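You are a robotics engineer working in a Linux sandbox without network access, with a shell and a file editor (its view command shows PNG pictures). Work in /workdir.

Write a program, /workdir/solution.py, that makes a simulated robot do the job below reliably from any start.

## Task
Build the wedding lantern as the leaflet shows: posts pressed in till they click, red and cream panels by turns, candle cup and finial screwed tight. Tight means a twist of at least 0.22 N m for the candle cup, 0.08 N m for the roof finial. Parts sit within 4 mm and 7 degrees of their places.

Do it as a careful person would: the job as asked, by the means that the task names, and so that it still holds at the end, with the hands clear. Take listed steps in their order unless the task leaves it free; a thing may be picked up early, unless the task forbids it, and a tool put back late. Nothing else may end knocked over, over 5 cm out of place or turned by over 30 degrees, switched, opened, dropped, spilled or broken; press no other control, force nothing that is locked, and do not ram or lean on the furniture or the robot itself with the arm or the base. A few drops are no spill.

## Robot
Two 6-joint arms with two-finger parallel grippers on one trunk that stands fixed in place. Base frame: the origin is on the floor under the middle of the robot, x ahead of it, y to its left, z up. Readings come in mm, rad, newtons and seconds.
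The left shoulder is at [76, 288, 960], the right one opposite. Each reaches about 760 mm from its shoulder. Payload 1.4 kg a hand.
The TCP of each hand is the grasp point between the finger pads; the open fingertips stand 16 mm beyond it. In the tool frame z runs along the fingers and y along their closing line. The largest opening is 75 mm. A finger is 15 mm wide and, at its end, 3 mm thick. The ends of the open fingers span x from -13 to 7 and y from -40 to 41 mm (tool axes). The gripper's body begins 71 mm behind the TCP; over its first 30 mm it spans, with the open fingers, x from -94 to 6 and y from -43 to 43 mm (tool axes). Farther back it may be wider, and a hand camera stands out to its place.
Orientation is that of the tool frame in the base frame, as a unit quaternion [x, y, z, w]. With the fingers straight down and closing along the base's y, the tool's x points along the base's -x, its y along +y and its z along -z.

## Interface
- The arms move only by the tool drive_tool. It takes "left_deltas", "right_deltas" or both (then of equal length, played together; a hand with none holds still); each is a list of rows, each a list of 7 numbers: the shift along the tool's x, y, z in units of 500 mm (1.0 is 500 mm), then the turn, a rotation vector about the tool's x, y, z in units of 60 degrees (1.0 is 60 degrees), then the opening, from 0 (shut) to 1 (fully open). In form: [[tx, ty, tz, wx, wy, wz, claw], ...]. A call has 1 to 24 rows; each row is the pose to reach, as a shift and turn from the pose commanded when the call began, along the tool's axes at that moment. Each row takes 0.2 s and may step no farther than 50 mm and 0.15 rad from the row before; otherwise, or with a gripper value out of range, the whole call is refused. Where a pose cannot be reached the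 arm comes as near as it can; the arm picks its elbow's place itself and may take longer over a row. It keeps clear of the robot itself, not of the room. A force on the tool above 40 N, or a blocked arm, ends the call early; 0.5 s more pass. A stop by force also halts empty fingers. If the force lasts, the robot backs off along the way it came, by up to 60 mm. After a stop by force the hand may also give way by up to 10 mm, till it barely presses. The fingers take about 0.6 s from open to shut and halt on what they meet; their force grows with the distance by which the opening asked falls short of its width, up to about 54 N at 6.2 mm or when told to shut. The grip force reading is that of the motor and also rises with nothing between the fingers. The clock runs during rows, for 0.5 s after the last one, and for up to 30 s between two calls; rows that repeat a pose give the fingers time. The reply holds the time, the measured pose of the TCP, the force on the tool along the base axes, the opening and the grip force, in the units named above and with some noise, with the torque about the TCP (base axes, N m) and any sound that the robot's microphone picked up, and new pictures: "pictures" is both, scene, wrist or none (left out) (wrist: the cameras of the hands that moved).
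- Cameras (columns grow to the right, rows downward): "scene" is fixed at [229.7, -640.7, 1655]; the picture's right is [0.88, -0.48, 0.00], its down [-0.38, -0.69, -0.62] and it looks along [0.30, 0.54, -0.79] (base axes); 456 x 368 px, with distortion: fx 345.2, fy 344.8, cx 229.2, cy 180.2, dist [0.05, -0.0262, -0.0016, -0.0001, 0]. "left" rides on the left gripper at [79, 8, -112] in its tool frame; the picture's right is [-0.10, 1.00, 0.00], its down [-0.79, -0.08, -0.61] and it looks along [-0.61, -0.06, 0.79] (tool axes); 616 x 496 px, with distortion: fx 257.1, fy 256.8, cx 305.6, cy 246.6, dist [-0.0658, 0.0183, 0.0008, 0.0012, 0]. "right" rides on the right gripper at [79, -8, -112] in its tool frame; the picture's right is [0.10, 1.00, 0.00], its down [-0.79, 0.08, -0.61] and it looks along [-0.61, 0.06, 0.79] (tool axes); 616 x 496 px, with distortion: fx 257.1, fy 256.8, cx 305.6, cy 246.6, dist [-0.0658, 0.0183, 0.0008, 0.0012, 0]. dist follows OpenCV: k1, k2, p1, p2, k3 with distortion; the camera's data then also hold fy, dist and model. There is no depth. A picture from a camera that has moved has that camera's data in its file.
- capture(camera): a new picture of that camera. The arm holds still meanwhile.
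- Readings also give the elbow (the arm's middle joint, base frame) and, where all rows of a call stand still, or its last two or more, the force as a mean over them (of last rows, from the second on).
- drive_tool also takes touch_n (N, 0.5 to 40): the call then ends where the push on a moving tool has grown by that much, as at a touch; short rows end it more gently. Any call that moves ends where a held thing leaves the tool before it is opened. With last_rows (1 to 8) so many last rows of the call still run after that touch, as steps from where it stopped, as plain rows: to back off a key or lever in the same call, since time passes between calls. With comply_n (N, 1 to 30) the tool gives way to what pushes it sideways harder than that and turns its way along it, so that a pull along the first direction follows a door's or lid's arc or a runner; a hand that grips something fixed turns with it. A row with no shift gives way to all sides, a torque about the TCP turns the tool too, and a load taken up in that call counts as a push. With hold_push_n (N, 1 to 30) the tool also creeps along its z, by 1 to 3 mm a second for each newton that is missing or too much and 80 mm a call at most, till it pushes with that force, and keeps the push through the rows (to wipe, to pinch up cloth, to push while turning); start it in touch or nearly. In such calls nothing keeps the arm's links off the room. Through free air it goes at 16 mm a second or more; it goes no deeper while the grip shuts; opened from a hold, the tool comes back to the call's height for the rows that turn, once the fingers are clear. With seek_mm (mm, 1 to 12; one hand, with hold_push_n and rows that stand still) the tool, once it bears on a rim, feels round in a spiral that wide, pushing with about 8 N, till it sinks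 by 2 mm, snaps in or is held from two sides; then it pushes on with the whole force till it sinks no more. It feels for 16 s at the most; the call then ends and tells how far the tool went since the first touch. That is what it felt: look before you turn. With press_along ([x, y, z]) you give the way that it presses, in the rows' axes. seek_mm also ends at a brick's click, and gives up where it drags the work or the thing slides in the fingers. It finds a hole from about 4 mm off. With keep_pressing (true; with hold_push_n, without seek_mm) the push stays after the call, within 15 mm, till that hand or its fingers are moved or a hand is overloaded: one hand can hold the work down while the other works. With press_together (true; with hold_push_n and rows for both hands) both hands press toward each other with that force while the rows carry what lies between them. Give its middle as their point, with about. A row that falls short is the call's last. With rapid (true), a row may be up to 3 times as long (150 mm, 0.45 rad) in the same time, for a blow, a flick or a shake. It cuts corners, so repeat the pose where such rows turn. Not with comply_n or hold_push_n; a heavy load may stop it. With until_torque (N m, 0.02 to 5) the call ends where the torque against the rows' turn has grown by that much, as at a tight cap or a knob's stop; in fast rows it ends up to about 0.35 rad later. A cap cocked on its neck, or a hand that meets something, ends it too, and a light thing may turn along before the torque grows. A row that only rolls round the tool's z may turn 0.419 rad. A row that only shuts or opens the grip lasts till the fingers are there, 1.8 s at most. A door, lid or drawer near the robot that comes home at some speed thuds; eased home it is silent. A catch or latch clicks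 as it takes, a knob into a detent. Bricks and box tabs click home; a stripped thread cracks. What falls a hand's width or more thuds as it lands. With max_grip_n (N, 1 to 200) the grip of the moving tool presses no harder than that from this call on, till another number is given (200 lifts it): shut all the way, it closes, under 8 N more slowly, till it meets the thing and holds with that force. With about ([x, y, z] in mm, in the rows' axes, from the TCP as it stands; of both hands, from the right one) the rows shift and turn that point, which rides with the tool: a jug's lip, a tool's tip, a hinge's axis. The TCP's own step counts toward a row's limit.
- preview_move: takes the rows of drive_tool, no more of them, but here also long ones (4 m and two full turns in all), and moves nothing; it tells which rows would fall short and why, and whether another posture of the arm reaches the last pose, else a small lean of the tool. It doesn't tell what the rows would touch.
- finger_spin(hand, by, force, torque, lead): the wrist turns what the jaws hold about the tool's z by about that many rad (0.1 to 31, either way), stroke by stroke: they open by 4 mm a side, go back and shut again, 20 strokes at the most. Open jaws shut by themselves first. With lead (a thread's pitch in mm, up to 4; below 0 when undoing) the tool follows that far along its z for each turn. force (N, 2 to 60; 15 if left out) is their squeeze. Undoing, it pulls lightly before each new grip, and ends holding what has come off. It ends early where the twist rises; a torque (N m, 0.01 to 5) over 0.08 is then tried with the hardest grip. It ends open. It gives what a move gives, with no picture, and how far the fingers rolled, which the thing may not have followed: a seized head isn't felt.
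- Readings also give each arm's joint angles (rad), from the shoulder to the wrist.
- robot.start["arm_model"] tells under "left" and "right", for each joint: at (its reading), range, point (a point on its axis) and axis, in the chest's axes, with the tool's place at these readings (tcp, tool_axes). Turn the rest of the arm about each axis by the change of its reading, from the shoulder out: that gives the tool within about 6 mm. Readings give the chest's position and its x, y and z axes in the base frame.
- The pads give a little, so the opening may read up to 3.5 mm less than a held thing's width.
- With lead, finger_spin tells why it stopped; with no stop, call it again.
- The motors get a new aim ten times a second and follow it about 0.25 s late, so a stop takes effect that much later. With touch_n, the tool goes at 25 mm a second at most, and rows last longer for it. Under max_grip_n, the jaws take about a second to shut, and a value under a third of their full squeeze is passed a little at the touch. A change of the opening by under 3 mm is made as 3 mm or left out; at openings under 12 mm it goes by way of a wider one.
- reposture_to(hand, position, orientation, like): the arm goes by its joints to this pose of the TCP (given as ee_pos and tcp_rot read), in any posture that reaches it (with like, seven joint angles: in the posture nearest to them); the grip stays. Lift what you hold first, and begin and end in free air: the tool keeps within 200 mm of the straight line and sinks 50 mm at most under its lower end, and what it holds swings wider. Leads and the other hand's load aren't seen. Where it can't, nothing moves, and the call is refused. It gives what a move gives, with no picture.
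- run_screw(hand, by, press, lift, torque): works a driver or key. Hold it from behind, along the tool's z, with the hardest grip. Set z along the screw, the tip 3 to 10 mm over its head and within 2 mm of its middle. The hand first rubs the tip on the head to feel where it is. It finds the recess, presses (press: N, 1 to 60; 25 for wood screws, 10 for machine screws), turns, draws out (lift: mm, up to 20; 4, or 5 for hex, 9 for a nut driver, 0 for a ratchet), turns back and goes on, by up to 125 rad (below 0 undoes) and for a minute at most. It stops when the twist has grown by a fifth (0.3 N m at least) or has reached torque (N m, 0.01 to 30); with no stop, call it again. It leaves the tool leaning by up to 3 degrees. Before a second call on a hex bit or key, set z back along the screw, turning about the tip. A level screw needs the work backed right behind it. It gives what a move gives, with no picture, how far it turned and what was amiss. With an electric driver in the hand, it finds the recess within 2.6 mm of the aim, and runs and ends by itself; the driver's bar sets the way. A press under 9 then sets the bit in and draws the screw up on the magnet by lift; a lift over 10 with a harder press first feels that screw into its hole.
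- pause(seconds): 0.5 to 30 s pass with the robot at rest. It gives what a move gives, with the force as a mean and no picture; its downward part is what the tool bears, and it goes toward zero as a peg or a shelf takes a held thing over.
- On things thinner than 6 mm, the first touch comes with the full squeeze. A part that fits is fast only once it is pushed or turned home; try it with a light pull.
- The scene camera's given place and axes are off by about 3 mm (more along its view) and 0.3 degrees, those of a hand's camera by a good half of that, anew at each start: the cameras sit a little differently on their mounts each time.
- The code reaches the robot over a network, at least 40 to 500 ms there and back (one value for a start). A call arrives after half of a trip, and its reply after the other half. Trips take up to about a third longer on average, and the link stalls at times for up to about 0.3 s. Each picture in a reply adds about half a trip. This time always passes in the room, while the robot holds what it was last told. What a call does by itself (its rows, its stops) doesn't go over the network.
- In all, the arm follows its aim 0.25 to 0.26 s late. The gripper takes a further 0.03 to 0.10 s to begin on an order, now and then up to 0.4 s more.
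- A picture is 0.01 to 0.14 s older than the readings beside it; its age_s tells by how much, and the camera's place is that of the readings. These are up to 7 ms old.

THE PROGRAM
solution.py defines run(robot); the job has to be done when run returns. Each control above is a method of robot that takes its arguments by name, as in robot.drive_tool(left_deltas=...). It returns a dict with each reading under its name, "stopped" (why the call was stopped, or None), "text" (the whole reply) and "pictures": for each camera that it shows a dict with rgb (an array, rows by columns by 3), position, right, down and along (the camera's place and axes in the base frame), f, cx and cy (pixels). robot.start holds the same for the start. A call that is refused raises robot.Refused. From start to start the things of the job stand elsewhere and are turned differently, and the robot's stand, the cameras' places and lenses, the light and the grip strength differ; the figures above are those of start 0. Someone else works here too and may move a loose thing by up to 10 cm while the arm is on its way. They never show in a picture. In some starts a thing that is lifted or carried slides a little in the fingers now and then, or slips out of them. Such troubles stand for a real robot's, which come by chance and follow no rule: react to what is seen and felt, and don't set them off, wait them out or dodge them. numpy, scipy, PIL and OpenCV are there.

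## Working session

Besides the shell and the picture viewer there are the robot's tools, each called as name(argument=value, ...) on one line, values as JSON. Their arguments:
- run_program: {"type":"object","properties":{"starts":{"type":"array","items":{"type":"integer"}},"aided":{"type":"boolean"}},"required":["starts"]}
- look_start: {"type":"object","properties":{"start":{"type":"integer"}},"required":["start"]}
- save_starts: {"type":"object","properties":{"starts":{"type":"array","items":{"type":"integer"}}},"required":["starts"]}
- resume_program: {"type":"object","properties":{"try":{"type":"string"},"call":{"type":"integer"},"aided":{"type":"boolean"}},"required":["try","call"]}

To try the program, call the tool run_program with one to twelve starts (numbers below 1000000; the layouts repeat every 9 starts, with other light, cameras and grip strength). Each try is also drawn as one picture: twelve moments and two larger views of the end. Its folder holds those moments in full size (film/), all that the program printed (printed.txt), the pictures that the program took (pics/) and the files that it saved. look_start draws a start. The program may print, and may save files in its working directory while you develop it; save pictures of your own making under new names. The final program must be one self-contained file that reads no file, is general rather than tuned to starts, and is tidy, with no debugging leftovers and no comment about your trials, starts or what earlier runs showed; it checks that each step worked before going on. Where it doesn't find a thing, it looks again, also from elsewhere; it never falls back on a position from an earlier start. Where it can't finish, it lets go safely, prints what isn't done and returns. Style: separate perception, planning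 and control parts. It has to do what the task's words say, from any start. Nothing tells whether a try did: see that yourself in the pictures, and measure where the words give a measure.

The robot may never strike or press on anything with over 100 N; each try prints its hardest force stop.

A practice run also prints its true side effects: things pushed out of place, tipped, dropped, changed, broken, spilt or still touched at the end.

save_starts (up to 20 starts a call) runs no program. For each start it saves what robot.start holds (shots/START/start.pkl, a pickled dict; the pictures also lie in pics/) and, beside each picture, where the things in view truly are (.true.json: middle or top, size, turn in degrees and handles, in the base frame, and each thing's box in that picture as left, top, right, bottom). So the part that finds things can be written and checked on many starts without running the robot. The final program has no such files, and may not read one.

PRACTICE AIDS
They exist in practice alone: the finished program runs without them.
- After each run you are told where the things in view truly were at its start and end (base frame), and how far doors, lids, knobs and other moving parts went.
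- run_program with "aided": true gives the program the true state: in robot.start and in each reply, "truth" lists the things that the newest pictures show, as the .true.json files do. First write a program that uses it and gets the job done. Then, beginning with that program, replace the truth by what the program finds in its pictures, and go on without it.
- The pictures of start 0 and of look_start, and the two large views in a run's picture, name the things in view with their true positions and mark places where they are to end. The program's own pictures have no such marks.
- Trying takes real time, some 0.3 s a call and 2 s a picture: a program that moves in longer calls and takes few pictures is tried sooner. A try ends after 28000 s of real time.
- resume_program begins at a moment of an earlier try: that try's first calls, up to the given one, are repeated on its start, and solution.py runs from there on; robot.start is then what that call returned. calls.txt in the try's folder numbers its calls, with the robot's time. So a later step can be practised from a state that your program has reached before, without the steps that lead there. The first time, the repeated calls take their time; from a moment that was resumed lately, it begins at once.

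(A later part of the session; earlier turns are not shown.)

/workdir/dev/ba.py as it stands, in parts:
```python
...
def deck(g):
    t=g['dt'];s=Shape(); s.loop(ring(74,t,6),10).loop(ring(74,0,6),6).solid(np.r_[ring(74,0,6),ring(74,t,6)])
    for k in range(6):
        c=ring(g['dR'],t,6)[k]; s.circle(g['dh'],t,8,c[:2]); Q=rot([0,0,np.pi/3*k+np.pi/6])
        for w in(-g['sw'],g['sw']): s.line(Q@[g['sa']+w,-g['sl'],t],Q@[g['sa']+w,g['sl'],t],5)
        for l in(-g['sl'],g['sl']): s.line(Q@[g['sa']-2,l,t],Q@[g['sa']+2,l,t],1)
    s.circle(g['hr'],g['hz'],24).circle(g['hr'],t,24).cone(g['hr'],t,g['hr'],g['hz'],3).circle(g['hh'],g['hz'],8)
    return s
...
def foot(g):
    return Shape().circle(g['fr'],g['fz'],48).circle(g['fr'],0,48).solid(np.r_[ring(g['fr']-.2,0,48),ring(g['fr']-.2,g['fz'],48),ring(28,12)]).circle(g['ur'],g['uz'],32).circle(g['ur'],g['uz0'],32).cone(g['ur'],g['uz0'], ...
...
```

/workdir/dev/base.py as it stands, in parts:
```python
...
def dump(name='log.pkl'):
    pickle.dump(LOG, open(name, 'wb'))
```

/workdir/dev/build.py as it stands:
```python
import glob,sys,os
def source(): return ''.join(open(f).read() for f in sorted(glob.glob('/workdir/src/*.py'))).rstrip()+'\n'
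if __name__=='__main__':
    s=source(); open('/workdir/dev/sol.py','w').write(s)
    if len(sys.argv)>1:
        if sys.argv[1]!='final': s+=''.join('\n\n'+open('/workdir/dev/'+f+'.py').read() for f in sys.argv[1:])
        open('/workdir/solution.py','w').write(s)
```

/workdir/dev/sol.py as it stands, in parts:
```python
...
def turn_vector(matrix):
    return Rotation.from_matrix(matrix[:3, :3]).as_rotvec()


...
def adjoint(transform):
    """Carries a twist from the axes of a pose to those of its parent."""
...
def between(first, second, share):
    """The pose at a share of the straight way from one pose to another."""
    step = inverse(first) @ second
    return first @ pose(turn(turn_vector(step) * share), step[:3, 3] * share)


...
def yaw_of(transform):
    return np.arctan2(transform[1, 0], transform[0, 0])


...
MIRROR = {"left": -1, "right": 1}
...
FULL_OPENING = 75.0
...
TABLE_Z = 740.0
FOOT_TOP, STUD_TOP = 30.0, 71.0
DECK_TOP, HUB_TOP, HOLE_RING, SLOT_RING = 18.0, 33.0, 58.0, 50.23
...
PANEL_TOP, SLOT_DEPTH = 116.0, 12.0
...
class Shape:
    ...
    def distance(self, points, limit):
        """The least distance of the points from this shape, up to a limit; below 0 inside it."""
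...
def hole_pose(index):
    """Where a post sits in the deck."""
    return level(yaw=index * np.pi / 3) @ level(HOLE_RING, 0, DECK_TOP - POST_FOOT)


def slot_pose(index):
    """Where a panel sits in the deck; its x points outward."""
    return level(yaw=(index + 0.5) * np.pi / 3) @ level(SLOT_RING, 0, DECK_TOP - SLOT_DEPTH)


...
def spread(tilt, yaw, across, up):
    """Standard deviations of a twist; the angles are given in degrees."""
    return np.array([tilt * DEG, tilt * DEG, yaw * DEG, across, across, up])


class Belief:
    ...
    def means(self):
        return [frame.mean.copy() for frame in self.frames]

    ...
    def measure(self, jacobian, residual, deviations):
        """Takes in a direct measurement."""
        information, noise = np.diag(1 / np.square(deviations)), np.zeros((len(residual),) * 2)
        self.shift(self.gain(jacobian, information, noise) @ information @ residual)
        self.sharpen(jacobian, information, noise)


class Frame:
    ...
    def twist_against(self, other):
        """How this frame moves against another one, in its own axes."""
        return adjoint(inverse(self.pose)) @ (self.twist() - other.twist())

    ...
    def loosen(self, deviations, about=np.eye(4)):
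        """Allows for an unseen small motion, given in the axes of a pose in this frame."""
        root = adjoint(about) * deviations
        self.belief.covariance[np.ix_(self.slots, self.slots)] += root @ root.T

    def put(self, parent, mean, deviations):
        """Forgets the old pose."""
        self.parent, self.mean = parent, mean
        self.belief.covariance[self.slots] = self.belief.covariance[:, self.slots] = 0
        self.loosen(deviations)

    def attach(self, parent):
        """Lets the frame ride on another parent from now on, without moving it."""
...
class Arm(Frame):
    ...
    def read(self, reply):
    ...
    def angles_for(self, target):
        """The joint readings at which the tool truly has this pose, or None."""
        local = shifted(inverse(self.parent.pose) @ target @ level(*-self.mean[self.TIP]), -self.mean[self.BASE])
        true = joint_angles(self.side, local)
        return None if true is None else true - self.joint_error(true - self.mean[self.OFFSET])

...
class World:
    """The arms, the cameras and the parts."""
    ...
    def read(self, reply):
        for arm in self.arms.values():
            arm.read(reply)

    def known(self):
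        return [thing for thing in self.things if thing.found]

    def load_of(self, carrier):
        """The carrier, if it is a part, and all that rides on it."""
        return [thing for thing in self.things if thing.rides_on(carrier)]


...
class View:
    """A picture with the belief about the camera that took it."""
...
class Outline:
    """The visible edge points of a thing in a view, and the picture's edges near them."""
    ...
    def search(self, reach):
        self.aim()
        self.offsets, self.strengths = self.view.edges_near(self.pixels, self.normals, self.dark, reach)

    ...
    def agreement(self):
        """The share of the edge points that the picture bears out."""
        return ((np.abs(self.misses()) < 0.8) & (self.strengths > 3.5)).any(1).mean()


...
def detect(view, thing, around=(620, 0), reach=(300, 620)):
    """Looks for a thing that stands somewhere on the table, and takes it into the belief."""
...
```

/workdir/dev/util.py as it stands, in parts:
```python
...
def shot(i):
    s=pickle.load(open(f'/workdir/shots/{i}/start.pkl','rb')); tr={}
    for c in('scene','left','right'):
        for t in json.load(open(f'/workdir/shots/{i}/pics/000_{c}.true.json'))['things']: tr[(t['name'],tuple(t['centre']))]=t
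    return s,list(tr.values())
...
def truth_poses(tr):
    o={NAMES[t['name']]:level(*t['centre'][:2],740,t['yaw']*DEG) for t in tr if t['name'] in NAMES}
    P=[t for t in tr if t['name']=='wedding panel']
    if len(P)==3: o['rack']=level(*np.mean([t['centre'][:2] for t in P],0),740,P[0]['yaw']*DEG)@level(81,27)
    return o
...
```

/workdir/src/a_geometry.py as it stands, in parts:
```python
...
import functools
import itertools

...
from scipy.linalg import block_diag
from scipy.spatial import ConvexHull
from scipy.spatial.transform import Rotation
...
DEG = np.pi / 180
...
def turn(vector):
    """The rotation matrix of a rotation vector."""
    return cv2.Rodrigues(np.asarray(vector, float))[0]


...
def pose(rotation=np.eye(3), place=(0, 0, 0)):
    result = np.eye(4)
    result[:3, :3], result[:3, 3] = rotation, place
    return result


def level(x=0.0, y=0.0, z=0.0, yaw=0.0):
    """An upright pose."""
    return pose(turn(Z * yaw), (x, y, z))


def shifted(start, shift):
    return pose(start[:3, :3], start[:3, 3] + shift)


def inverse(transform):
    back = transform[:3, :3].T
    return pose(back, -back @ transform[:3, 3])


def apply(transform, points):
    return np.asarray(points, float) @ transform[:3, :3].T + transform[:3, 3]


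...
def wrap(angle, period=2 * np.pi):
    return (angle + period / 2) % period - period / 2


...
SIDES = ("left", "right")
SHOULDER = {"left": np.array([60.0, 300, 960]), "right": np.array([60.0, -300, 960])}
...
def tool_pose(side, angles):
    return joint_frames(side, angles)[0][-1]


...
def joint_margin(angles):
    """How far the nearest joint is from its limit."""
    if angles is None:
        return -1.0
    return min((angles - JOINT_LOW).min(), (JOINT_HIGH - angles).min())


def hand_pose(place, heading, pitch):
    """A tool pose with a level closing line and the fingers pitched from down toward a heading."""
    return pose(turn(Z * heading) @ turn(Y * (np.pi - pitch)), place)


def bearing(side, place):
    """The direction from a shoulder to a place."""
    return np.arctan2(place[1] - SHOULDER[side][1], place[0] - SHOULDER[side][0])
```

View /workdir/view/a.png

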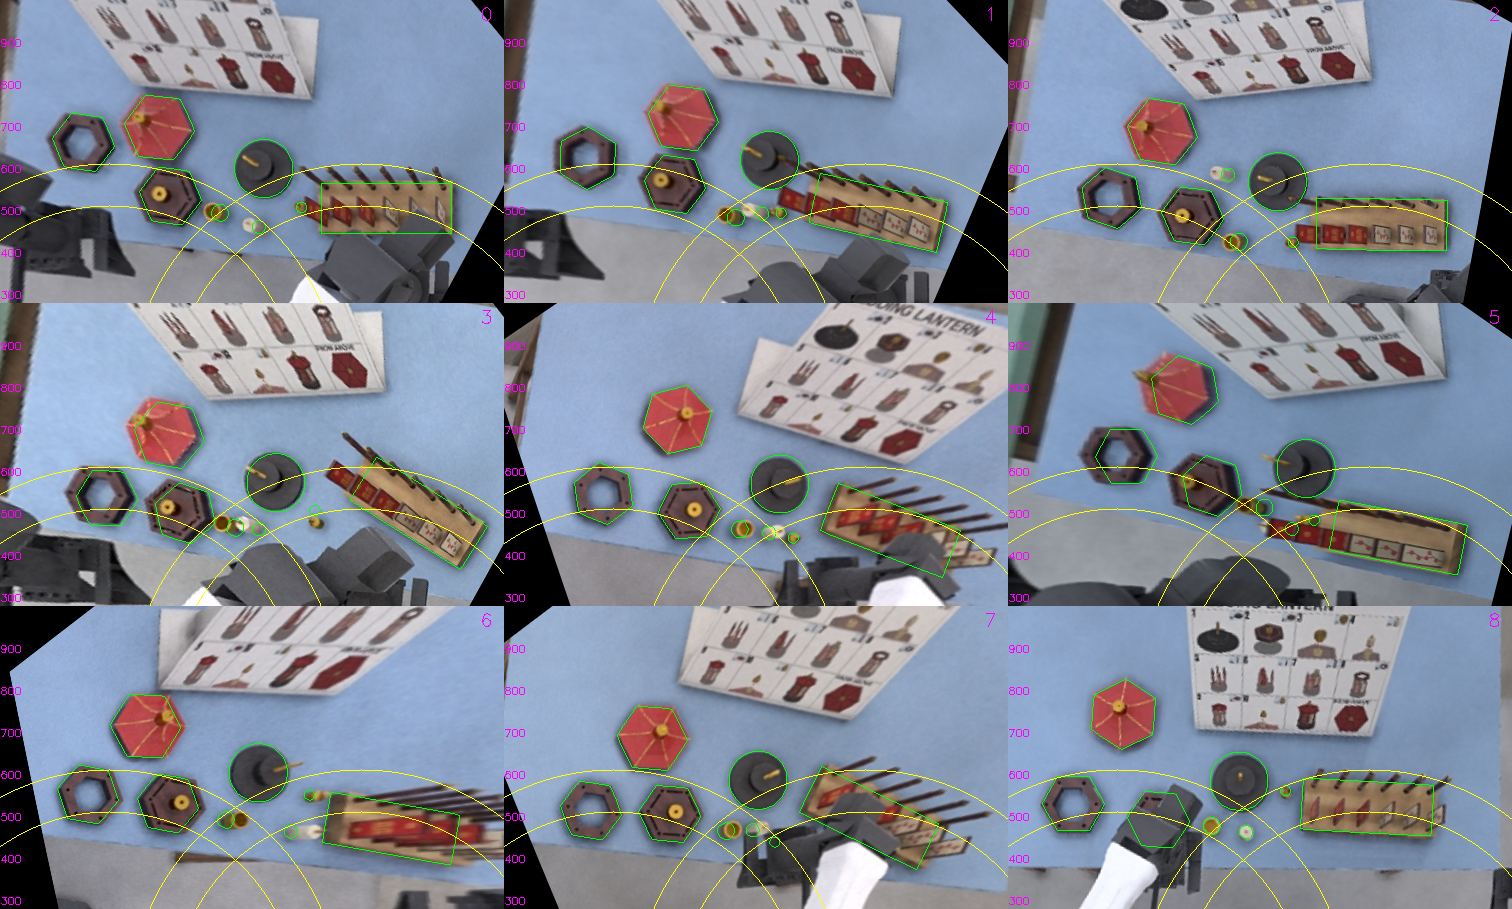

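```bash
cd /workdir; cat > src/e_planning.py <<'EOF'
# ======================================================================================
# Planning
# ======================================================================================

PAD = np.array([0.0, 0, 9])         # the point of the pads that is put on a thing


class Stuck(Exception):
    """A step can't be done."""


def grip_pose(place, heading, pitch):
    return hand_pose(place, heading, pitch) @ level(*-PAD)


def round_grips(height, period=0.0, pitches=range(5, 80, 5)):
    """Grips on an upright cylinder as (penalty, tool poses that the thing's symmetry makes alike)."""
    step = period or 10 * DEG
    return [(pitch / 40, [grip_pose(Z * height, first + heading, pitch * DEG)
                          for heading in np.arange(0, 2 * np.pi - 1e-6, step)])
            for pitch in pitches for first in np.arange(0, step - 1e-6, 10 * DEG)]


def panel_grips():
    groups = []
    for pitch, ahead, depth in itertools.product(range(-30, 50, 5), (0, 5, 10), (8, 14)):
        grip = grip_pose((0, ahead, PANEL_TOP - depth), np.pi / 2, pitch * DEG)
        groups.append((abs(pitch - 15) / 60 + ahead / 30 + (14 - depth) / 30, [grip, level(yaw=np.pi) @ grip]))
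    return groups


def crown_grips():
    groups = []
    for pitch, way in itertools.product(range(10, 70, 5), (-1, 1)):
        grip = grip_pose((52, 0, 11), way * np.pi / 2, pitch * DEG)
        groups.append((pitch / 40, [level(yaw=(index + 0.5) * np.pi / 3) @ grip for index in range(6)]))
    return groups


def alike(shape, where):
    """The poses that the symmetry of a shape makes the same."""
    return [where @ level(yaw=yaw) for yaw in np.arange(0, 2 * np.pi - 1e-6, shape.period or 10 * DEG)]


class Room:
    """What one arm, with all it carries, has to keep clear of."""

    def __init__(self, world, side, ignored=(), with_other_arm=True):
        self.arm = world.arms[side]
        carried = world.load_of(self.arm)
        self.load = [(thing.shape, inverse(self.arm.pose) @ thing.pose) for thing in carried if thing not in ignored]
        self.obstacles = []
        for thing in world.known():
            if thing not in carried and thing not in ignored:
                self.add(thing.shape, thing.pose)
        for other in world.arms.values():
            for shape, where in other.bodies() if with_other_arm and other is not self.arm else ():
                self.add(shape, where, 15.0)

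    def add(self, shape, where, berth=0.0):
        self.obstacles.append((shape, inverse(where), apply(where, shape.cloud), apply(where, shape.middle), berth))

    def gap(self, bodies, limit):
        """The least distance of these bodies from the obstacles and the table, up to a limit."""
        least = limit
        for shape, where in bodies:
            middle, cloud, back = apply(where, shape.middle), apply(where, shape.cloud), inverse(where)
            least = min(least, cloud[:, 2].min() - TABLE_Z)
            for other, other_back, other_cloud, other_middle, berth in self.obstacles:
                if math.dist(middle, other_middle) < shape.radius + other.radius + least + berth and least > -5:
                    least = min(other.distance(apply(other_back, cloud), least + berth),
                                shape.distance(apply(back, other_cloud), least + berth)) - berth
        return least

    def clearance(self, angles, width, limit=20.0, loaded=True):
        bodies = self.arm.bodies(angles, width)
        load = [(shape, bodies[0][1] @ held) for shape, held in self.load if loaded]
        return min(self.gap(bodies[:1] + load, limit), self.gap(bodies[1:], limit + 6) - 6)

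    def strain(self, tool, rise):
        """How awkward a tool pose and the one a rise above it are for the joints."""
        low, high = self.arm.angles_for(tool), self.arm.angles_for(shifted(tool, Z * rise))
        margin = min(joint_margin(low), joint_margin(high))
        if margin < 0.05:
            return np.inf
        return 6 * max(0.3 - margin, 0) + 0.15 * low[5] ** 2 + 0.3 * (low[4] - np.pi / 2) ** 2

    def best_pose(self, tools, width, rise):
        """The easiest of these tool poses that is free, as (cost, pose)."""
        best = np.inf, None
        for strain, index in sorted((self.strain(tool, rise), index) for index, tool in enumerate(tools)):
            if strain >= best[0]:
                break
            gap = min(self.clearance(self.arm.angles_for(shifted(tools[index], Z * up)), width, 8.0, loaded=False)
                      for up in (0, rise / 2))
            cost = strain + (8 - gap) ** 2 / 40
            if gap > 1 and cost < best[0]:
                best = cost, tools[index]
        return best

    def route(self, goal, width, berth=12.0):
        """A free way to a tool pose, as a list of joint angles with straight lines between them."""
        ends = [self.arm.angles, self.arm.angles_for(goal)]
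        if joint_margin(ends[1]) < 0:
            raise Stuck("a place is out of reach")
        nodes = ends + self.via_points([self.arm.pose, goal])
        end_gaps = [self.clearance(angles, width) for angles in ends]
        places = np.array([tool_pose(self.arm.side, angles)[:3, 3] for angles in nodes])
        turns = np.linalg.norm(np.array(nodes)[:, None] - nodes, axis=2)
        lengths = np.linalg.norm(places[:, None] - places, axis=2) + 100 * turns + 30

        def is_free(first, second):
            count = int(lengths[first, second] / 14) + 2
            for share in sorted(np.linspace(0, 1, count), key=lambda share: abs(share - 0.5)):
                angles = nodes[first] + share * (nodes[second] - nodes[first])
                away = np.linalg.norm(tool_pose(self.arm.side, angles)[:3, 3] - places[:2], axis=1)
                needed = min(berth, (np.array(end_gaps) - 0.7 + 0.15 * away).min())
                if self.clearance(angles, width, berth + 1) < needed:
                    return False
            return True

        checked = set()
        while True:
            distances, before = dijkstra(lengths, indices=0, return_predecessors=True)
            if np.isinf(distances[1]):
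                raise Stuck("there is no free way for the arm")
            way = [1]
            while way[0] != 0:
                way.insert(0, before[way[0]])
            for leg in zip(way, way[1:]):
                if leg not in checked and not is_free(*leg):
                    lengths[leg] = lengths[leg[::-1]] = np.inf
                    break
                checked.add(leg)
            else:
                return [nodes[index] for index in way]

    def via_points(self, tools):
        """Postures above and short of these tool poses, pitched up as far as the reach asks."""
        nodes = []
        for tool, up, back in itertools.product(tools, (0, 30, 70, 120, 170), (0, 50, 120)):
            inward = -turn(Z * bearing(self.arm.side, tool[:3, 3])) @ X
            for pitch in np.arange(0, 60, 8) * DEG if up or back else ():
                lifted = pose(turn(np.cross(Z, inward) * pitch) @ tool[:3, :3], tool[:3, 3] + Z * up + inward * back)
                angles = self.arm.angles_for(lifted)
                if joint_margin(angles) > 0.06:
                    nodes += [angles] if self.clearance(angles, self.arm.width) > 6 else []
                    break
        return nodes


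def plan_transfer(world, thing, grips, goals, width, sides=SIDES, rises=(30, 20)):
    """The arm and the grip, in the thing's frame, that best take it to one of these poses."""
    best = np.inf, None, None
    for side in sides:
        room = Room(world, side, world.load_of(thing), with_other_arm=False)
        for penalty, group in sorted(grips, key=lambda grip: grip[0]):
            if penalty >= best[0]:
                break
            ends = [goal @ grip for goal in goals for grip in group]
            cost = penalty + (room.best_pose(ends, width, rises[1])[0] if goals else 0)
            if cost < best[0]:
                taking, tool = room.best_pose([thing.pose @ grip for grip in group], width, rises[0])
                if cost + taking < best[0]:
                    best = cost + taking, side, inverse(thing.pose) @ tool
    return best


EOF
sed -i 's/^import itertools/import itertools\nimport math/; s/^from scipy.spatial import ConvexHull/from scipy.sparse.csgraph import dijkstra\nfrom scipy.spatial import ConvexHull/' src/a_geometry.py
python3 dev/build.py; cd dev; cat >> util.py <<'EOF'
FOOT=[(599,-68),(618,-72),(567,-82),(572,-97),(569,-97),(606,-150),(603,-55),(585,-45),(583,10)]
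FIN=[(506,-158),(492,-100),(423,-119),(506,-190),(440,-129),(483,-169),(550,-177),(438,-85),(560,-101)]
def layout(i):
    s,tr=shot(i); w=World(s); tp=truth_poses(tr); tp['foot']=level(*FOOT[i%9],740); tp['finial']=level(*FIN[i%9],740)
    for n,T in tp.items(): getattr(w,n).put(None,T,np.zeros(6))
    for t in w.things: t.found=True
    for a in w.arms.values(): a.mean[:6]=np.array([0,-1.5,.5,3.4,0,0])*DEG; a.mean[18]=13
    return w
def hp(side,T):
    y=T[:3,1]; h=np.arctan2(-y[0],y[1]); return 'h%+.0f p%.0f'%(wrap(h-bearing(side,T[:3,3]))/DEG, np.arctan2(T[:3,2]@[np.cos(h),np.sin(h),0],-T[2,2])/DEG)
EOF
cat > t.py <<'EOF'
from util import *
w=layout(0)
for r in (470,500,530,560,590):
  for dy in (0,15,30):
    b=28*DEG; S=SHOULDER['right']+r*np.array([np.cos(b),np.sin(b),0]); t0=time.time()
    for t in w.things: t.found=False
    w.deck.put(None,level(S[0],S[1],770,b+dy*DEG),np.zeros(6)); w.deck.found=True
    for k,p in enumerate(w.posts): p.put(w.deck,hole_pose(k),np.zeros(6)); p.found=True
    room=Room(w,'right',with_other_arm=False); o=''
    for k in range(6):
        G=w.deck.pose@slot_pose(k); best=(np.inf,None)
        for pen,g in panel_grips():
            if pen<best[0]:
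                c,T=room.best_pose([G@x for x in g],14,20)
                if c+pen<best[0]: best=(c+pen,T)
        o+='| %.1f %s '%(best[0],hp('right',best[1]) if best[1] is not None else '')
    print(r,dy,o,'%.1fs'%(time.time()-t0))
EOF
python3 t.py
```

```text
470 0 | 0.4 h-63 p25 | 0.1 h-6 p15 | 0.2 h+57 p15 | 0.2 h-57 p15 | 0.1 h+6 p15 | 0.4 h+63 p25  0.7s
470 15 | 0.2 h-49 p20 | 0.1 h+9 p15 | 0.3 h+74 p15 | 0.2 h-41 p15 | 0.1 h+21 p15 | 1.3 h+77 p30  0.6s
470 30 | 0.1 h-35 p15 | 0.1 h+25 p15 | 0.5 h+90 p15 | 0.1 h-25 p15 | 0.1 h+35 p15 | inf   0.5s
500 0 | 1.0 h-63 p40 | 0.1 h-6 p15 | 0.2 h+57 p15 | 0.2 h-57 p15 | 0.1 h+6 p15 | 0.8 h+63 p35  0.6s
500 15 | 0.4 h-49 p25 | 0.1 h+9 p15 | 0.3 h+74 p15 | 0.2 h-41 p15 | 0.1 h+21 p20 | inf   0.4s
500 30 | 0.2 h-35 p20 | 0.1 h+25 p15 | 0.5 h+90 p15 | 0.1 h-25 p15 | 0.2 h+35 p20 | inf   0.5s
530 0 | inf  | 0.1 h-5 p20 | 0.2 h+57 p15 | 0.2 h-57 p15 | 0.1 h+5 p20 | 2.5 h+63 p45  0.4s
530 15 | 0.7 h-49 p35 | 0.1 h+10 p20 | 0.3 h+74 p15 | 0.2 h-41 p15 | 0.2 h+20 p25 | inf   0.4s
530 30 | 0.3 h-35 p30 | 0.1 h+25 p15 | 1.1 h+90 p15 | 0.1 h-25 p15 | 0.3 h+35 p30 | inf   0.5s
560 0 | inf  | 0.3 h-5 p30 | 0.3 h+58 p20 | 0.4 h-58 p25 | 0.2 h+5 p25 | inf   0.3s
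560 15 | 1.4 h-49 p45 | 0.2 h+10 p25 | 0.7 h+74 p30 | 0.2 h-41 p20 | 0.3 h+20 p30 | inf   0.3s
560 30 | 0.6 h-35 p35 | 0.2 h+26 p25 | inf  | 0.2 h-26 p25 | 0.5 h+35 p35 | inf   0.2s
590 0 | inf  | 0.5 h-5 p35 | 0.7 h+58 p35 | 0.7 h-58 p35 | 0.5 h+5 p35 | inf   0.3s
590 15 | inf  | 0.3 h+10 p30 | 2.6 h+74 p45 | 0.4 h-42 p30 | 0.7 h+20 p35 | inf   0.2s
590 30 | 1.1 h-34 p45 | 0.3 h+26 p30 | inf  | 0.3 h-26 p30 | 1.0 h+34 p45 | inf   0.2s
```

```bash
cd /workdir; cat > src/f_control.py <<'EOF'
# ======================================================================================
# Control
# ======================================================================================

class Hand:
    """Moves one arm to true poses."""

    def __init__(self, robot, world, side):
        self.robot, self.world, self.side, self.arm = robot, world, side, world.arms[side]
        self.aim = self.arm.reading         # the pose last commanded, in the readings' terms
        self.trim = np.eye(4)               # how far the command has to lie beyond the wanted reading
        self.opening = self.arm.width
        self.reply, self.said = robot.start, ""

    def call(self, control, **arguments):
        self.reply = control(**arguments)
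        self.said += self.reply["text"]
        self.world.read(self.reply)
        return self.reply

    def drive(self, aims, **options):
        """Plays commanded poses as rows; False if the robot stopped early."""
        rows = []
        for aim in aims:
            last = rows[-1] if rows else self.aim
            step = inverse(last) @ aim
            count = int(max(np.linalg.norm(step[:3, 3]) / 45, np.linalg.norm(turn_vector(step)) / 0.14)) + 1
            rows += [between(last, aim, (index + 1) / count) for index in range(count)]
        for first in range(0, len(rows), 24):
            steps = [inverse(self.aim) @ row for row in rows[first:first + 24]]
            deltas = [[*map(float, step[:3, 3] / 500), *map(float, turn_vector(step) / (60 * DEG)),
                       float(np.clip(self.opening / FULL_OPENING, 0, 1))] for step in steps]
            self.call(self.robot.drive_tool, **{f"{self.side}_deltas": deltas}, **options)
            self.aim = self.aim @ steps[-1]
            if self.reply["stopped"] or "out of reach" in self.reply["text"]:
                self.let_be()
                return False
        return True

    def let_be(self):
        """Takes the present pose as the commanded one, after the robot has moved by itself."""
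        self.aim, self.trim = self.arm.reading, np.eye(4)

    def aim_for(self, target):
        angles = self.arm.angles_for(target)
        if joint_margin(angles) < -0.02:
            raise Stuck("a place is out of reach")
        return tool_pose(self.side, angles) @ self.trim

    def slide(self, target, step=12.0, **options):
        """Goes straight to a true pose."""
        goal = self.aim_for(target)
        way = inverse(self.aim) @ goal
        count = int(max(np.linalg.norm(way[:3, 3]), 250 * np.linalg.norm(turn_vector(way))) / step) + 1
        return self.drive([between(self.aim, goal, (index + 1) / count) for index in range(count)], **options)

    def travel(self, target, step=30.0):
        """Goes to a true pose round all that is in the way."""
        way = Room(self.world, self.side).route(target, max(self.opening, self.arm.width))
        self.trim, aims = np.eye(4), []
        for start, end in zip(way, way[1:]):
            leg = inverse(tool_pose(self.side, start)) @ tool_pose(self.side, end)
            length = max(np.linalg.norm(leg[:3, 3]), 250 * np.linalg.norm(turn_vector(leg)))
            shares = np.linspace(0, np.pi, int(1.4 * length / step) + 3)[1:]
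            aims += [tool_pose(self.side, start + (end - start) * (1 - np.cos(share)) / 2) for share in shares]
        return self.drive(aims)

    def settle(self, target, point=np.zeros(3), tolerance=0.6, tries=5):
        """Trims the command till a point that rides on the tool is where the true pose puts it."""
        for attempt in range(tries + 1):
            miss = inverse(self.arm.pose) @ target
            left = np.linalg.norm((target[:3, :3] @ (apply(miss, point) - point)) * [1, 1, 0.5])
            if attempt == tries or (left < tolerance and np.linalg.norm(turn_vector(miss)) < 0.7 * DEG):
                return left
            self.trim = inverse(self.aim_for(target) @ inverse(self.trim)) @ self.aim @ between(np.eye(4), miss, 0.75)
            self.slide(target)

    def set_opening(self, opening, force=200):
        self.opening = opening
        self.drive([self.aim], max_grip_n=force)
        return self.arm.width

    def force(self):
        return np.array(self.reply[f"{self.side}_wrist_force"])


class Eyes:
    """Takes pictures and keeps the belief up with them."""

    def __init__(self, robot, world):
        self.robot, self.world = robot, world

    def view(self, name):
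        reply = self.robot.capture(camera=name)
        self.world.read(reply)
        return View(self.world, name, reply["pictures"][name])

    def look(self, name, *first):
        """Which things a new picture of this camera shows where they are believed to be."""
        return observe(self.view(name), first)


EOF
cat > src/g_job.py <<'EOF'
# ======================================================================================
# The job
# ======================================================================================

class Builder:
    def __init__(self, robot):
        self.robot, self.world = robot, World(robot.start)
        self.hands = {side: Hand(robot, self.world, side) for side in SIDES}
        self.eyes = Eyes(robot, self.world)

    def rest_pose(self, side):
        heading = -MIRROR[side] * 10 * DEG
        return hand_pose(SHOULDER[side] + turn(Z * heading) @ [300, 0, 40], heading, 10 * DEG)

    def survey(self):
        world = self.world
        large, small = world.loose[:5], world.loose[5:]
        view = View(world, "scene", self.robot.start["pictures"]["scene"])
        for thing in large:
            detect(view, thing)
        for (side, azimuth, out, up, pitch) in (("left", -25, 400, 1000, 15), ("right", 25, 400, 1000, 15), ("right", 30, 470, 940, 25), ("left", -35, 470, 940, 25)):
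            hand = self.hands[side]
            other = self.hands[SIDES[side == "left"]]
            if np.linalg.norm(other.arm.place - self.rest_pose(other.side)[:3, 3]) > 40:
                other.travel(self.rest_pose(other.side))
            place = SHOULDER[side] * [1, 1, 0] + turn(Z * azimuth * DEG) @ [out, 0, up]
            hand.travel(hand_pose(place, azimuth * DEG, pitch * DEG))
            view = self.eyes.view(side)
            observe(view)
            for thing in world.loose:
                if not thing.found:
                    detect(view, thing)
            if side == "right" and all(thing.found for thing in world.loose):
                return

    def make_way(self, hand):
        other = self.hands[SIDES[hand.side == "left"]]
        if np.linalg.norm(other.arm.place - self.rest_pose(other.side)[:3, 3]) > 40:
            other.travel(self.rest_pose(other.side))

    def pick(self, thing, grips, goals, width, opening, sides=SIDES, rise=30, force=200):
        cost, side, grip = plan_transfer(self.world, thing, grips, goals, opening, sides)
        if side is None:
            raise Stuck(f"no grip reaches the {thing.name}")
        hand = self.hands[side]
        self.make_way(hand)
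        hand.opening = opening
        hand.travel(shifted(thing.pose @ grip, Z * rise))
        thing.loosen(spread(0, 0.5 * bool(thing.shape.period), 1.0, 0))
        if not self.eyes.look(side, thing)[thing]:
            raise Stuck(f"the {thing.name} is gone")
        hand.slide(thing.pose @ grip, 8)
        self.eyes.look(side, thing)
        hand.settle(thing.pose @ grip, tolerance=0.8, tries=3)
        held = hand.set_opening(0, force)
        self.take_hold(hand, thing, grip)
        return hand

    def take_hold(self, hand, thing, grip):
        """Lets the thing ride on the hand, centred between the pads."""
        thing.attach(hand.arm)
        thing.loosen(np.array([1.0 * DEG, 1.0 * DEG, 1.0 * DEG, 0.5, 1.5, 0.3]), grip)
        tool = inverse(thing.mean @ grip)
        link = (adjoint(inverse(grip)) @ thing.twist_against(hand.arm))[[0, 2, 4]]
        self.world.belief.measure(link, np.r_[turn_vector(tool), tool[:3, 3]][[0, 2, 4]], np.array([0.3 * DEG, 0.5 * DEG, 0.3]))

    def tool_for(self, hand, thing, goal):
        """The tool pose that brings the held thing to a pose, or to one just like it, nearest to now."""
        now = thing.pose
        yaw = yaw_of(inverse(goal) @ now)
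        yaw -= wrap(yaw, thing.shape.period) if thing.shape.period else 0
        return goal @ level(yaw=yaw) @ inverse(thing.mean)

    def carry(self, hand, thing, seat, rise):
        """Brings the held thing over its seat."""
        room = Room(self.world, hand.side, [thing])
        tools = [goal @ inverse(thing.mean) for goal in alike(thing.shape, seat())]
        cost, tool = room.best_pose(tools, hand.arm.width, rise)
        if tool is None:
            raise Stuck(f"the place of the {thing.name} is out of reach")
        hand.travel(shifted(tool, Z * rise), 22)


EOF
cat > dev/harness.py <<'EOF'
# ---------------------------------------------------------------- development harness
import pickle, time, os, glob, traceback, re as _re
np.set_printoptions(precision=1, suppress=True, linewidth=200)
class Rec:
    def __init__(s, robot): s.r = robot; s.start = robot.start; s.Refused = robot.Refused; s.n = 0; s.calls = []; s.truth = {}; s.verbose = False
    def __getattr__(s, k):
        f = getattr(s.r, k)
        def g(**a):
            r = f(**a); s.n += 1; s.last = r
            s.calls.append((k, a, {x: y for x, y in r.items() if x != 'pictures'}))
            extra = [l for l in r['text'].split('\n') if not _re.match(r'(time_s|left_|right_|chest|left joints|right joints)', l)]
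            if extra or r['stopped']: print('   #%d' % s.n, k, r['stopped'], extra)
            return r
        return g
LOOKS = []
def snapshot(w):
    fr = w.belief.frames
    return dict(P=w.belief.covariance.astype(np.float64).copy(), means=w.belief.means(), parents=[fr.index(f.parent) if f.parent else None for f in fr],
                found=[t.found for t in w.things], arms={k: (a.reading, a.angles, a.width) for k, a in w.arms.items()})
def restore(w, s):
    fr = w.belief.frames; w.belief.covariance = s['P'].copy(); w.belief.restore(s['means'])
    for f, p in zip(fr, s['parents']): f.parent = None if p is None else fr[p]
    for t, f in zip(w.things, s['found']): t.found = f
    for k, a in w.arms.items(): a.reading, a.angles, a.width = s['arms'][k]; a.cached = None, None
def rel(T): return '[%.1f %.1f %.1f | %.1f %.1f %.1f]' % (*T[:3, 3], *(turn_vector(T) / DEG))
_observe, _view = observe, Eyes.view
def _v(self, name):
    v = _view(self, name); r = REC.last; v.n = REC.n
    LOOKS.append(dict(n=REC.n, name=name, pic=r['pictures'][name], snap=snapshot(self.world), truth=r.get('truth'))); return v
Eyes.view = _v
def observe(view, first=()):
    t0 = time.process_time(); before = {t: inverse(view.camera.pose) @ t.pose for t in first}
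    seen = _observe(view, first); o = ''
    for t in first:
        ol = Outline(view, t)
        if len(ol): ol.search(2)
        d = (inverse(view.camera.pose) @ t.pose - before[t])[:3, 3]
        o += ' %s %s n%d a%.2f d%s' % (t.name, seen.get(t), len(ol), ol.agreement() if len(ol) else 0, view.camera.pose[:3, :3] @ d)
    print('  look #%d %s%s seen %d missed %s %.1fs' % (getattr(view, 'n', 0), view.name, o, sum(x is True for x in seen.values()), [t.name for t, x in seen.items() if x is False], time.process_time() - t0))
    if LOOKS and LOOKS[-1]['n'] == getattr(view, 'n', 0): LOOKS[-1]['first'] = [t.name for t in first]; LOOKS[-1]['after'] = view.world.belief.means()
    return seen
def checkpoint(b, name):
    print('== checkpoint', name, 'call', REC.n, 't', REC.last['time_s'])
    pickle.dump(dict(snap=snapshot(b.world), hands={k: (h.aim, h.trim, h.opening) for k, h in b.hands.items()}, n=REC.n, extra={k: v for k, v in b.__dict__.items() if k not in ('robot', 'world', 'hands', 'eyes')}, start=START), open('cp_%s.pkl' % name, 'wb'))
def begin(robot, resume=None):
    global REC, START
    REC = Rec(robot); START = robot.start; LOOKS.clear()
    if resume:
        c = pickle.load(open(glob.glob('/workdir/runs/%03d_*/cp_%s.pkl' % resume)[0], 'rb')); START = REC.start = c['start']; REC.n = c['n']; REC.last = robot.start
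    b = Builder(REC)
    if resume:
        restore(b.world, c['snap']); b.__dict__.update(c['extra'])
        for k, h in b.hands.items(): h.aim, h.trim, h.opening = c['hands'][k]
    return b
def finish():
    for l in LOOKS: l['snap']['P'] = l['snap']['P'].astype(np.float32)
    pickle.dump(dict(start=START, looks=LOOKS, calls=REC.calls), open('log.pkl', 'wb'))
def run(robot):
    try: script(robot)
    except Exception: print(traceback.format_exc())
    finish()
EOF
cat > dev/x.py <<'EOF'
def script(robot):
    b = begin(robot); w = b.world
    b.survey(); print({t.name: t.place for t in w.loose if t.found}); checkpoint(b, 'survey')
    seat = lambda: level(*w.foot.place[:2], TABLE_Z + FOOT_TOP, 28 * DEG)
    h = b.pick(w.deck, round_grips(DECK_TOP + 11, np.pi / 3), [seat()], 32, 52)
    print(h.side, h.arm.width, rel(w.deck.mean))
    h.slide(shifted(h.arm.pose, Z * 30), 6)
    w.deck.loosen(spread(1, 0.5, 0.5, 0.5)); b.eyes.look(h.side, w.deck); print(rel(w.deck.mean), h.force())
    b.carry(h, w.deck, seat, 55)
    for up in (55, 45):
        w.deck.loosen(spread(.3, 0.2, 0.2, 0.2)); b.eyes.look(h.side, w.deck, w.foot); print(rel(w.deck.mean), rel(inverse(seat()) @ w.deck.pose))
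        T = b.tool_for(h, w.deck, shifted(seat(), Z * 45)); h.slide(T)
        for k in range(6): print('settle', h.settle(T, w.deck.mean[:3, 3], 0.01, 1), rel(inverse(seat()) @ w.deck.pose))
    checkpoint(b, 'hover')
    for up in (42, 40, 38, 36, 34):
        h.slide(b.tool_for(h, w.deck, shifted(seat(), Z * up))); print(up, rel(inverse(seat()) @ w.deck.pose), h.force())
    w.deck.loosen(spread(1, 0.2, 0.2, 0.2)); b.eyes.look(h.side, w.deck, w.foot); print(rel(w.deck.mean), rel(inverse(seat()) @ w.deck.pose))
    b.eyes.view('scene')
EOF
python3 dev/build.py harness x
```

```text
(no output)
```

run_program(starts=[0], aided=true)

```text
start 0: the program ran to its end; ended at 9 s after 3 calls; force stops 0; side effects: none; picture: runs/005_start0/film.png
truly, at the start (base frame, mm): lantern deck middle [533.0, 154.0, 756.0], turned -98.0 degrees; battery candle middle [460.0, -56.0, 768.0], turned -119.0 degrees; wedding panel middle [477.0, -225.0, 803.0], turned -90.0 degrees; blossom panel middle [476.0, -387.0, 803.0], turned -90.0 degrees; wedding panel middle [477.0, -279.0, 803.0], turned -90.0 degrees; blossom panel middle [476.0, -441.0, 803.0], turned -90.0 degrees; wedding panel middle [476.0, -333.0, 803.0], turned -90.0 degrees; blossom panel middle [475.0, -495.0, 803.0], turned -90.0 degrees; lantern crown middle [661.0, 361.0, 748.0], turned -98.0 degrees; lantern roof middle [696.0, 180.0, 772.0], turned -96.0 degrees; candle cup middle [493.0, 36.0, 754.0], turned -108.0 degrees; lantern post middle [548.0, -226.0, 818.0], turned -90.0 degrees; lantern post middle [548.0, -280.0, 818.0], turned -90.0 degrees; lantern post middle [547.0, -334.0, 818.0], turned -90.0 degrees; lantern post middle [547.0, -388.0, 818.0], turned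 -90.0 degrees; lantern post middle [547.0, -442.0, 818.0], turned -90.0 degrees
truly, at the end (base frame, mm): lantern deck middle [533.0, 154.0, 756.0], turned -98.0 degrees; battery candle middle [460.0, -56.0, 768.0], turned -119.0 degrees; wedding panel middle [477.0, -225.0, 803.0], turned -90.0 degrees; blossom panel middle [476.0, -387.0, 803.0], turned -90.0 degrees; wedding panel middle [477.0, -279.0, 803.0], turned -90.0 degrees; blossom panel middle [476.0, -441.0, 803.0], turned -90.0 degrees; wedding panel middle [476.0, -333.0, 803.0], turned -90.0 degrees; blossom panel middle [475.0, -495.0, 803.0], turned -90.0 degrees; lantern crown middle [661.0, 361.0, 748.0], turned -98.0 degrees; lantern roof middle [696.0, 180.0, 772.0], turned -96.0 degrees; candle cup middle [493.0, 36.0, 754.0], turned -108.0 degrees; lantern post middle [548.0, -226.0, 818.0], turned -90.0 degrees; lantern post middle [548.0, -280.0, 818.0], turned -90.0 degrees; lantern post middle [547.0, -334.0, 818.0], turned -90.0 degrees; lantern post middle [547.0, -388.0, 818.0], turned -90.0 degrees; lantern post middle [547.0, -442.0, 818.0], turned -90.0 degrees
   #3 capture None ['taken']
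Traceback (most recent call last):
  File "solution.py", line 1386, in run
    try: script(robot)
         ~~~~~~^^^^^^^
  File "solution.py", line 1393, in script
    b.survey(); print({t.name: t.place for t in w.loose if t.found}); checkpoint(b, 'survey')
    ~~~~~~~~^^
  File "solution.py", line 1272, in survey
    view = self.eyes.view(side)
  File "solution.py", line 1355, in _v
    v = _view(self, name); r = REC.last; v.n = REC.n
  File "solution.py", line 1237, in view
    self.world.read(reply)
    ~~~~~~~~~~~~~~~^^^^^^^
  File "solution.py", line 641, in read
    arm.read(reply)
    ~~~~~~~~^^^^^^^
  File "solution.py", line 530, in read
    angles = np.delete(reply[f"{side}_joint angles"], 2)
                       ~~~~~^^^^^^^^^^^^^^^^^^^^^^^^
KeyError: 'left_joint angles'
```

```bash
cd /workdir; python3 - <<'EOF'
s=open('src/f_control.py').read()
s=s.replace('''        reply = self.robot.capture(camera=name)
        self.world.read(reply)
        return View(self.world, name, reply["pictures"][name])''','''        return View(self.world, name, self.robot.capture(camera=name)["pictures"][name])''')
open('src/f_control.py','w').write(s)
s=open('dev/harness.py').read()
s=s.replace("if extra or r['stopped']:","if (extra and k != 'capture') or r['stopped']:").replace("REC.last['time_s'])","b.hands['left'].reply['time_s'], b.hands['right'].reply['time_s'])")
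open('dev/harness.py','w').write(s)
EOF
python3 dev/build.py harness x
```

```text
(no output)
```

run_program(starts=[0], aided=true)

```text
start 0: the program ran to its end; ended at 52 s after 39 calls; force stops 0; side effects: lant deck is still touched; picture: runs/006_start0/film.png
truly, at the start (base frame, mm): lantern deck middle [533.0, 154.0, 756.0], turned -98.0 degrees; battery candle middle [460.0, -56.0, 768.0], turned -119.0 degrees; wedding panel middle [477.0, -225.0, 803.0], turned -90.0 degrees; blossom panel middle [476.0, -387.0, 803.0], turned -90.0 degrees; wedding panel middle [477.0, -279.0, 803.0], turned -90.0 degrees; blossom panel middle [476.0, -441.0, 803.0], turned -90.0 degrees; wedding panel middle [476.0, -333.0, 803.0], turned -90.0 degrees; blossom panel middle [475.0, -495.0, 803.0], turned -90.0 degrees; lantern crown middle [661.0, 361.0, 748.0], turned -98.0 degrees; lantern roof middle [696.0, 180.0, 772.0], turned -96.0 degrees; candle cup middle [493.0, 36.0, 754.0], turned -108.0 degrees; lantern post middle [548.0, -226.0, 818.0], turned -90.0 degrees; lantern post middle [548.0, -280.0, 818.0], turned -90.0 degrees; lantern post middle [547.0, -334.0, 818.0], turned -90.0 degrees; lantern post middle [547.0, -388.0, 818.0], turned -90.0 degrees; lantern post middle [547.0, -442.0, 818.0], turned -90.0 degrees
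truly, at the end (base frame, mm): lantern deck middle [600.0, -66.0, 822.0], turned -93.0 degrees; battery candle middle [460.0, -56.0, 768.0], turned -119.0 degrees; wedding panel middle [477.0, -225.0, 803.0], turned -90.0 degrees; blossom panel middle [476.0, -387.0, 803.0], turned -90.0 degrees; wedding panel middle [477.0, -279.0, 803.0], turned -90.0 degrees; blossom panel middle [476.0, -441.0, 803.0], turned -90.0 degrees; wedding panel middle [476.0, -333.0, 803.0], turned -90.0 degrees; blossom panel middle [475.0, -495.0, 803.0], turned -90.0 degrees; lantern crown middle [661.0, 361.0, 748.0], turned -98.0 degrees; lantern roof middle [696.0, 180.0, 772.0], turned -96.0 degrees; candle cup middle [493.0, 36.0, 754.0], turned -108.0 degrees; lantern post middle [548.0, -226.0, 818.0], turned -90.0 degrees; lantern post middle [548.0, -280.0, 818.0], turned -90.0 degrees; lantern post middle [547.0, -334.0, 818.0], turned -90.0 degrees; lantern post middle [547.0, -388.0, 818.0], turned -90.0 degrees; lantern post middle [547.0, -442.0, 818.0], turned -90.0 degrees
  look #3 left seen 1 missed [] 0.2s
  look #6 right seen 8 missed ['post 1', 'post 2', 'post 3', 'post 4'] 0.4s
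{'rack': array([ 500.6, -362.1,  740. ]), 'foot': array([594.7, -66.8, 740. ]), 'deck': array([527.2, 154.7, 740. ]), 'roof': array([691. , 182.2, 740. ]), 'crown': array([654.5, 362.2, 740. ]), 'candle cup': array([487.6,  35.7, 740.1]), 'candle': array([455.5, -56.5, 739.9]), 'finial': array([ 502.6, -159.3,  740. ])}
== checkpoint survey call 6 t 13.5 16.5
  look #9 left deck True n236 a0.96 d[-2.2 -2.1  1.5] seen 6 missed ['crown'] 0.3s
  look #11 left deck True n207 a0.89 d[0.2 0.1 0.6] seen 6 missed ['crown'] 0.3s
left 29.4 [20.2 -0.0 28.7 | -58.1 -124.5 24.0]
  look #15 left deck True n199 a0.92 d[-1.1 -1.  -0.6] seen 7 missed ['crown'] 0.3s
[21.2 -0.4 28.6 | -59.6 -123.9 24.7] [-0.2  0.3 -3. ]
  look #17 left deck True n199 a0.93 d[-0. -0. -0.] foot False n53 a0.26 d[-0.1 -0.2  2.7] seen 6 missed ['foot', 'finial'] 0.3s
[21.3 -0.5 28.7 | -59.7 -123.9 24.7] [-2.8 4.3 47.3 | 1.2 0.4 0.2]
settle 1.753027501070155 [-0.5 0.6 41.9 | 0.3 0.2 0.0]
settle 1.7886439529356053 [-0.5 0.9 42.1 | 0.3 0.2 0.0]
settle 1.8908600365424726 [-1.3 1.3 44.2 | 0.3 0.1 0.1]
settle 1.3651959471030404 [-0.4 0.9 46.9 | 0.3 0.1 0.1]
settle 1.337522163103912 [-0.3 0.8 42.9 | 0.2 0.0 0.1]
settle 0.9336773790239549 [-0.4 0.8 44.5 | 0.1 0.3 -0.0]
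  look #25 left deck True n199 a0.89 d[ 0. -0.  0.] foot False n48 a0.35 d[2.4 0.5 2.7] seen 5 missed ['foot', 'finial'] 0.3s
[21.3 -0.5 28.6 | -59.8 -123.9 24.7] [-2.5 1.1 41.8 | 0.3 0.4 -0.1]
settle 1.16246182067198 [-0.5 0.9 44.2 | 0.1 0.2 -0.1]
settle 1.3952893273395832 [-0.1 -1.1 46.7 | -0.3 0.1 -0.1]
settle 2.1084593568608736 [-0.7 1.4 42.2 | 0.3 -0.1 -0.1]
settle 0.48757961828636703 [0.4 -0.1 45.5 | -0.0 0.0 -0.1]
settle 0.5610507002375438 [0.5 -0.0 45.3 | -0.0 0.0 -0.1]
settle 1.3518334245287287 [-0.7 -0.9 46.6 | 0.0 -0.2 0.1]
== checkpoint hover call 32 t 47.8 20.2
42 [-0.4 0.1 44.4 | 0.1 -0.1 -0.0] [-0.6  0.6 -1.3]
40 [-0.3 0.5 41.7 | 0.3 -0.0 0.2] [-2.7  2.4 -2.2]
38 [-0.1 0.6 38.7 | 0.3 -0.0 0.2] [-4.1  3.  -2.6]
36 [-0.6 0.5 36.7 | 0.3 -0.1 0.0] [ 1.3 -0.6 -1.7]
34 [-0.6 -0.2 34.9 | 0.2 -0.1 0.2] [ 9.2 -5.6 -2.7]
  look #38 left deck True n199 a0.93 d[-0. -0.  0.] foot False n42 a0.26 d[-0.6 -0.  -0.5] seen 4 missed ['foot', 'finial'] 0.3s
[21.3 -0.5 28.6 | -59.8 -123.9 24.7] [-0.1 -0.4 35.4 | 0.1 -0.2 0.3]
```

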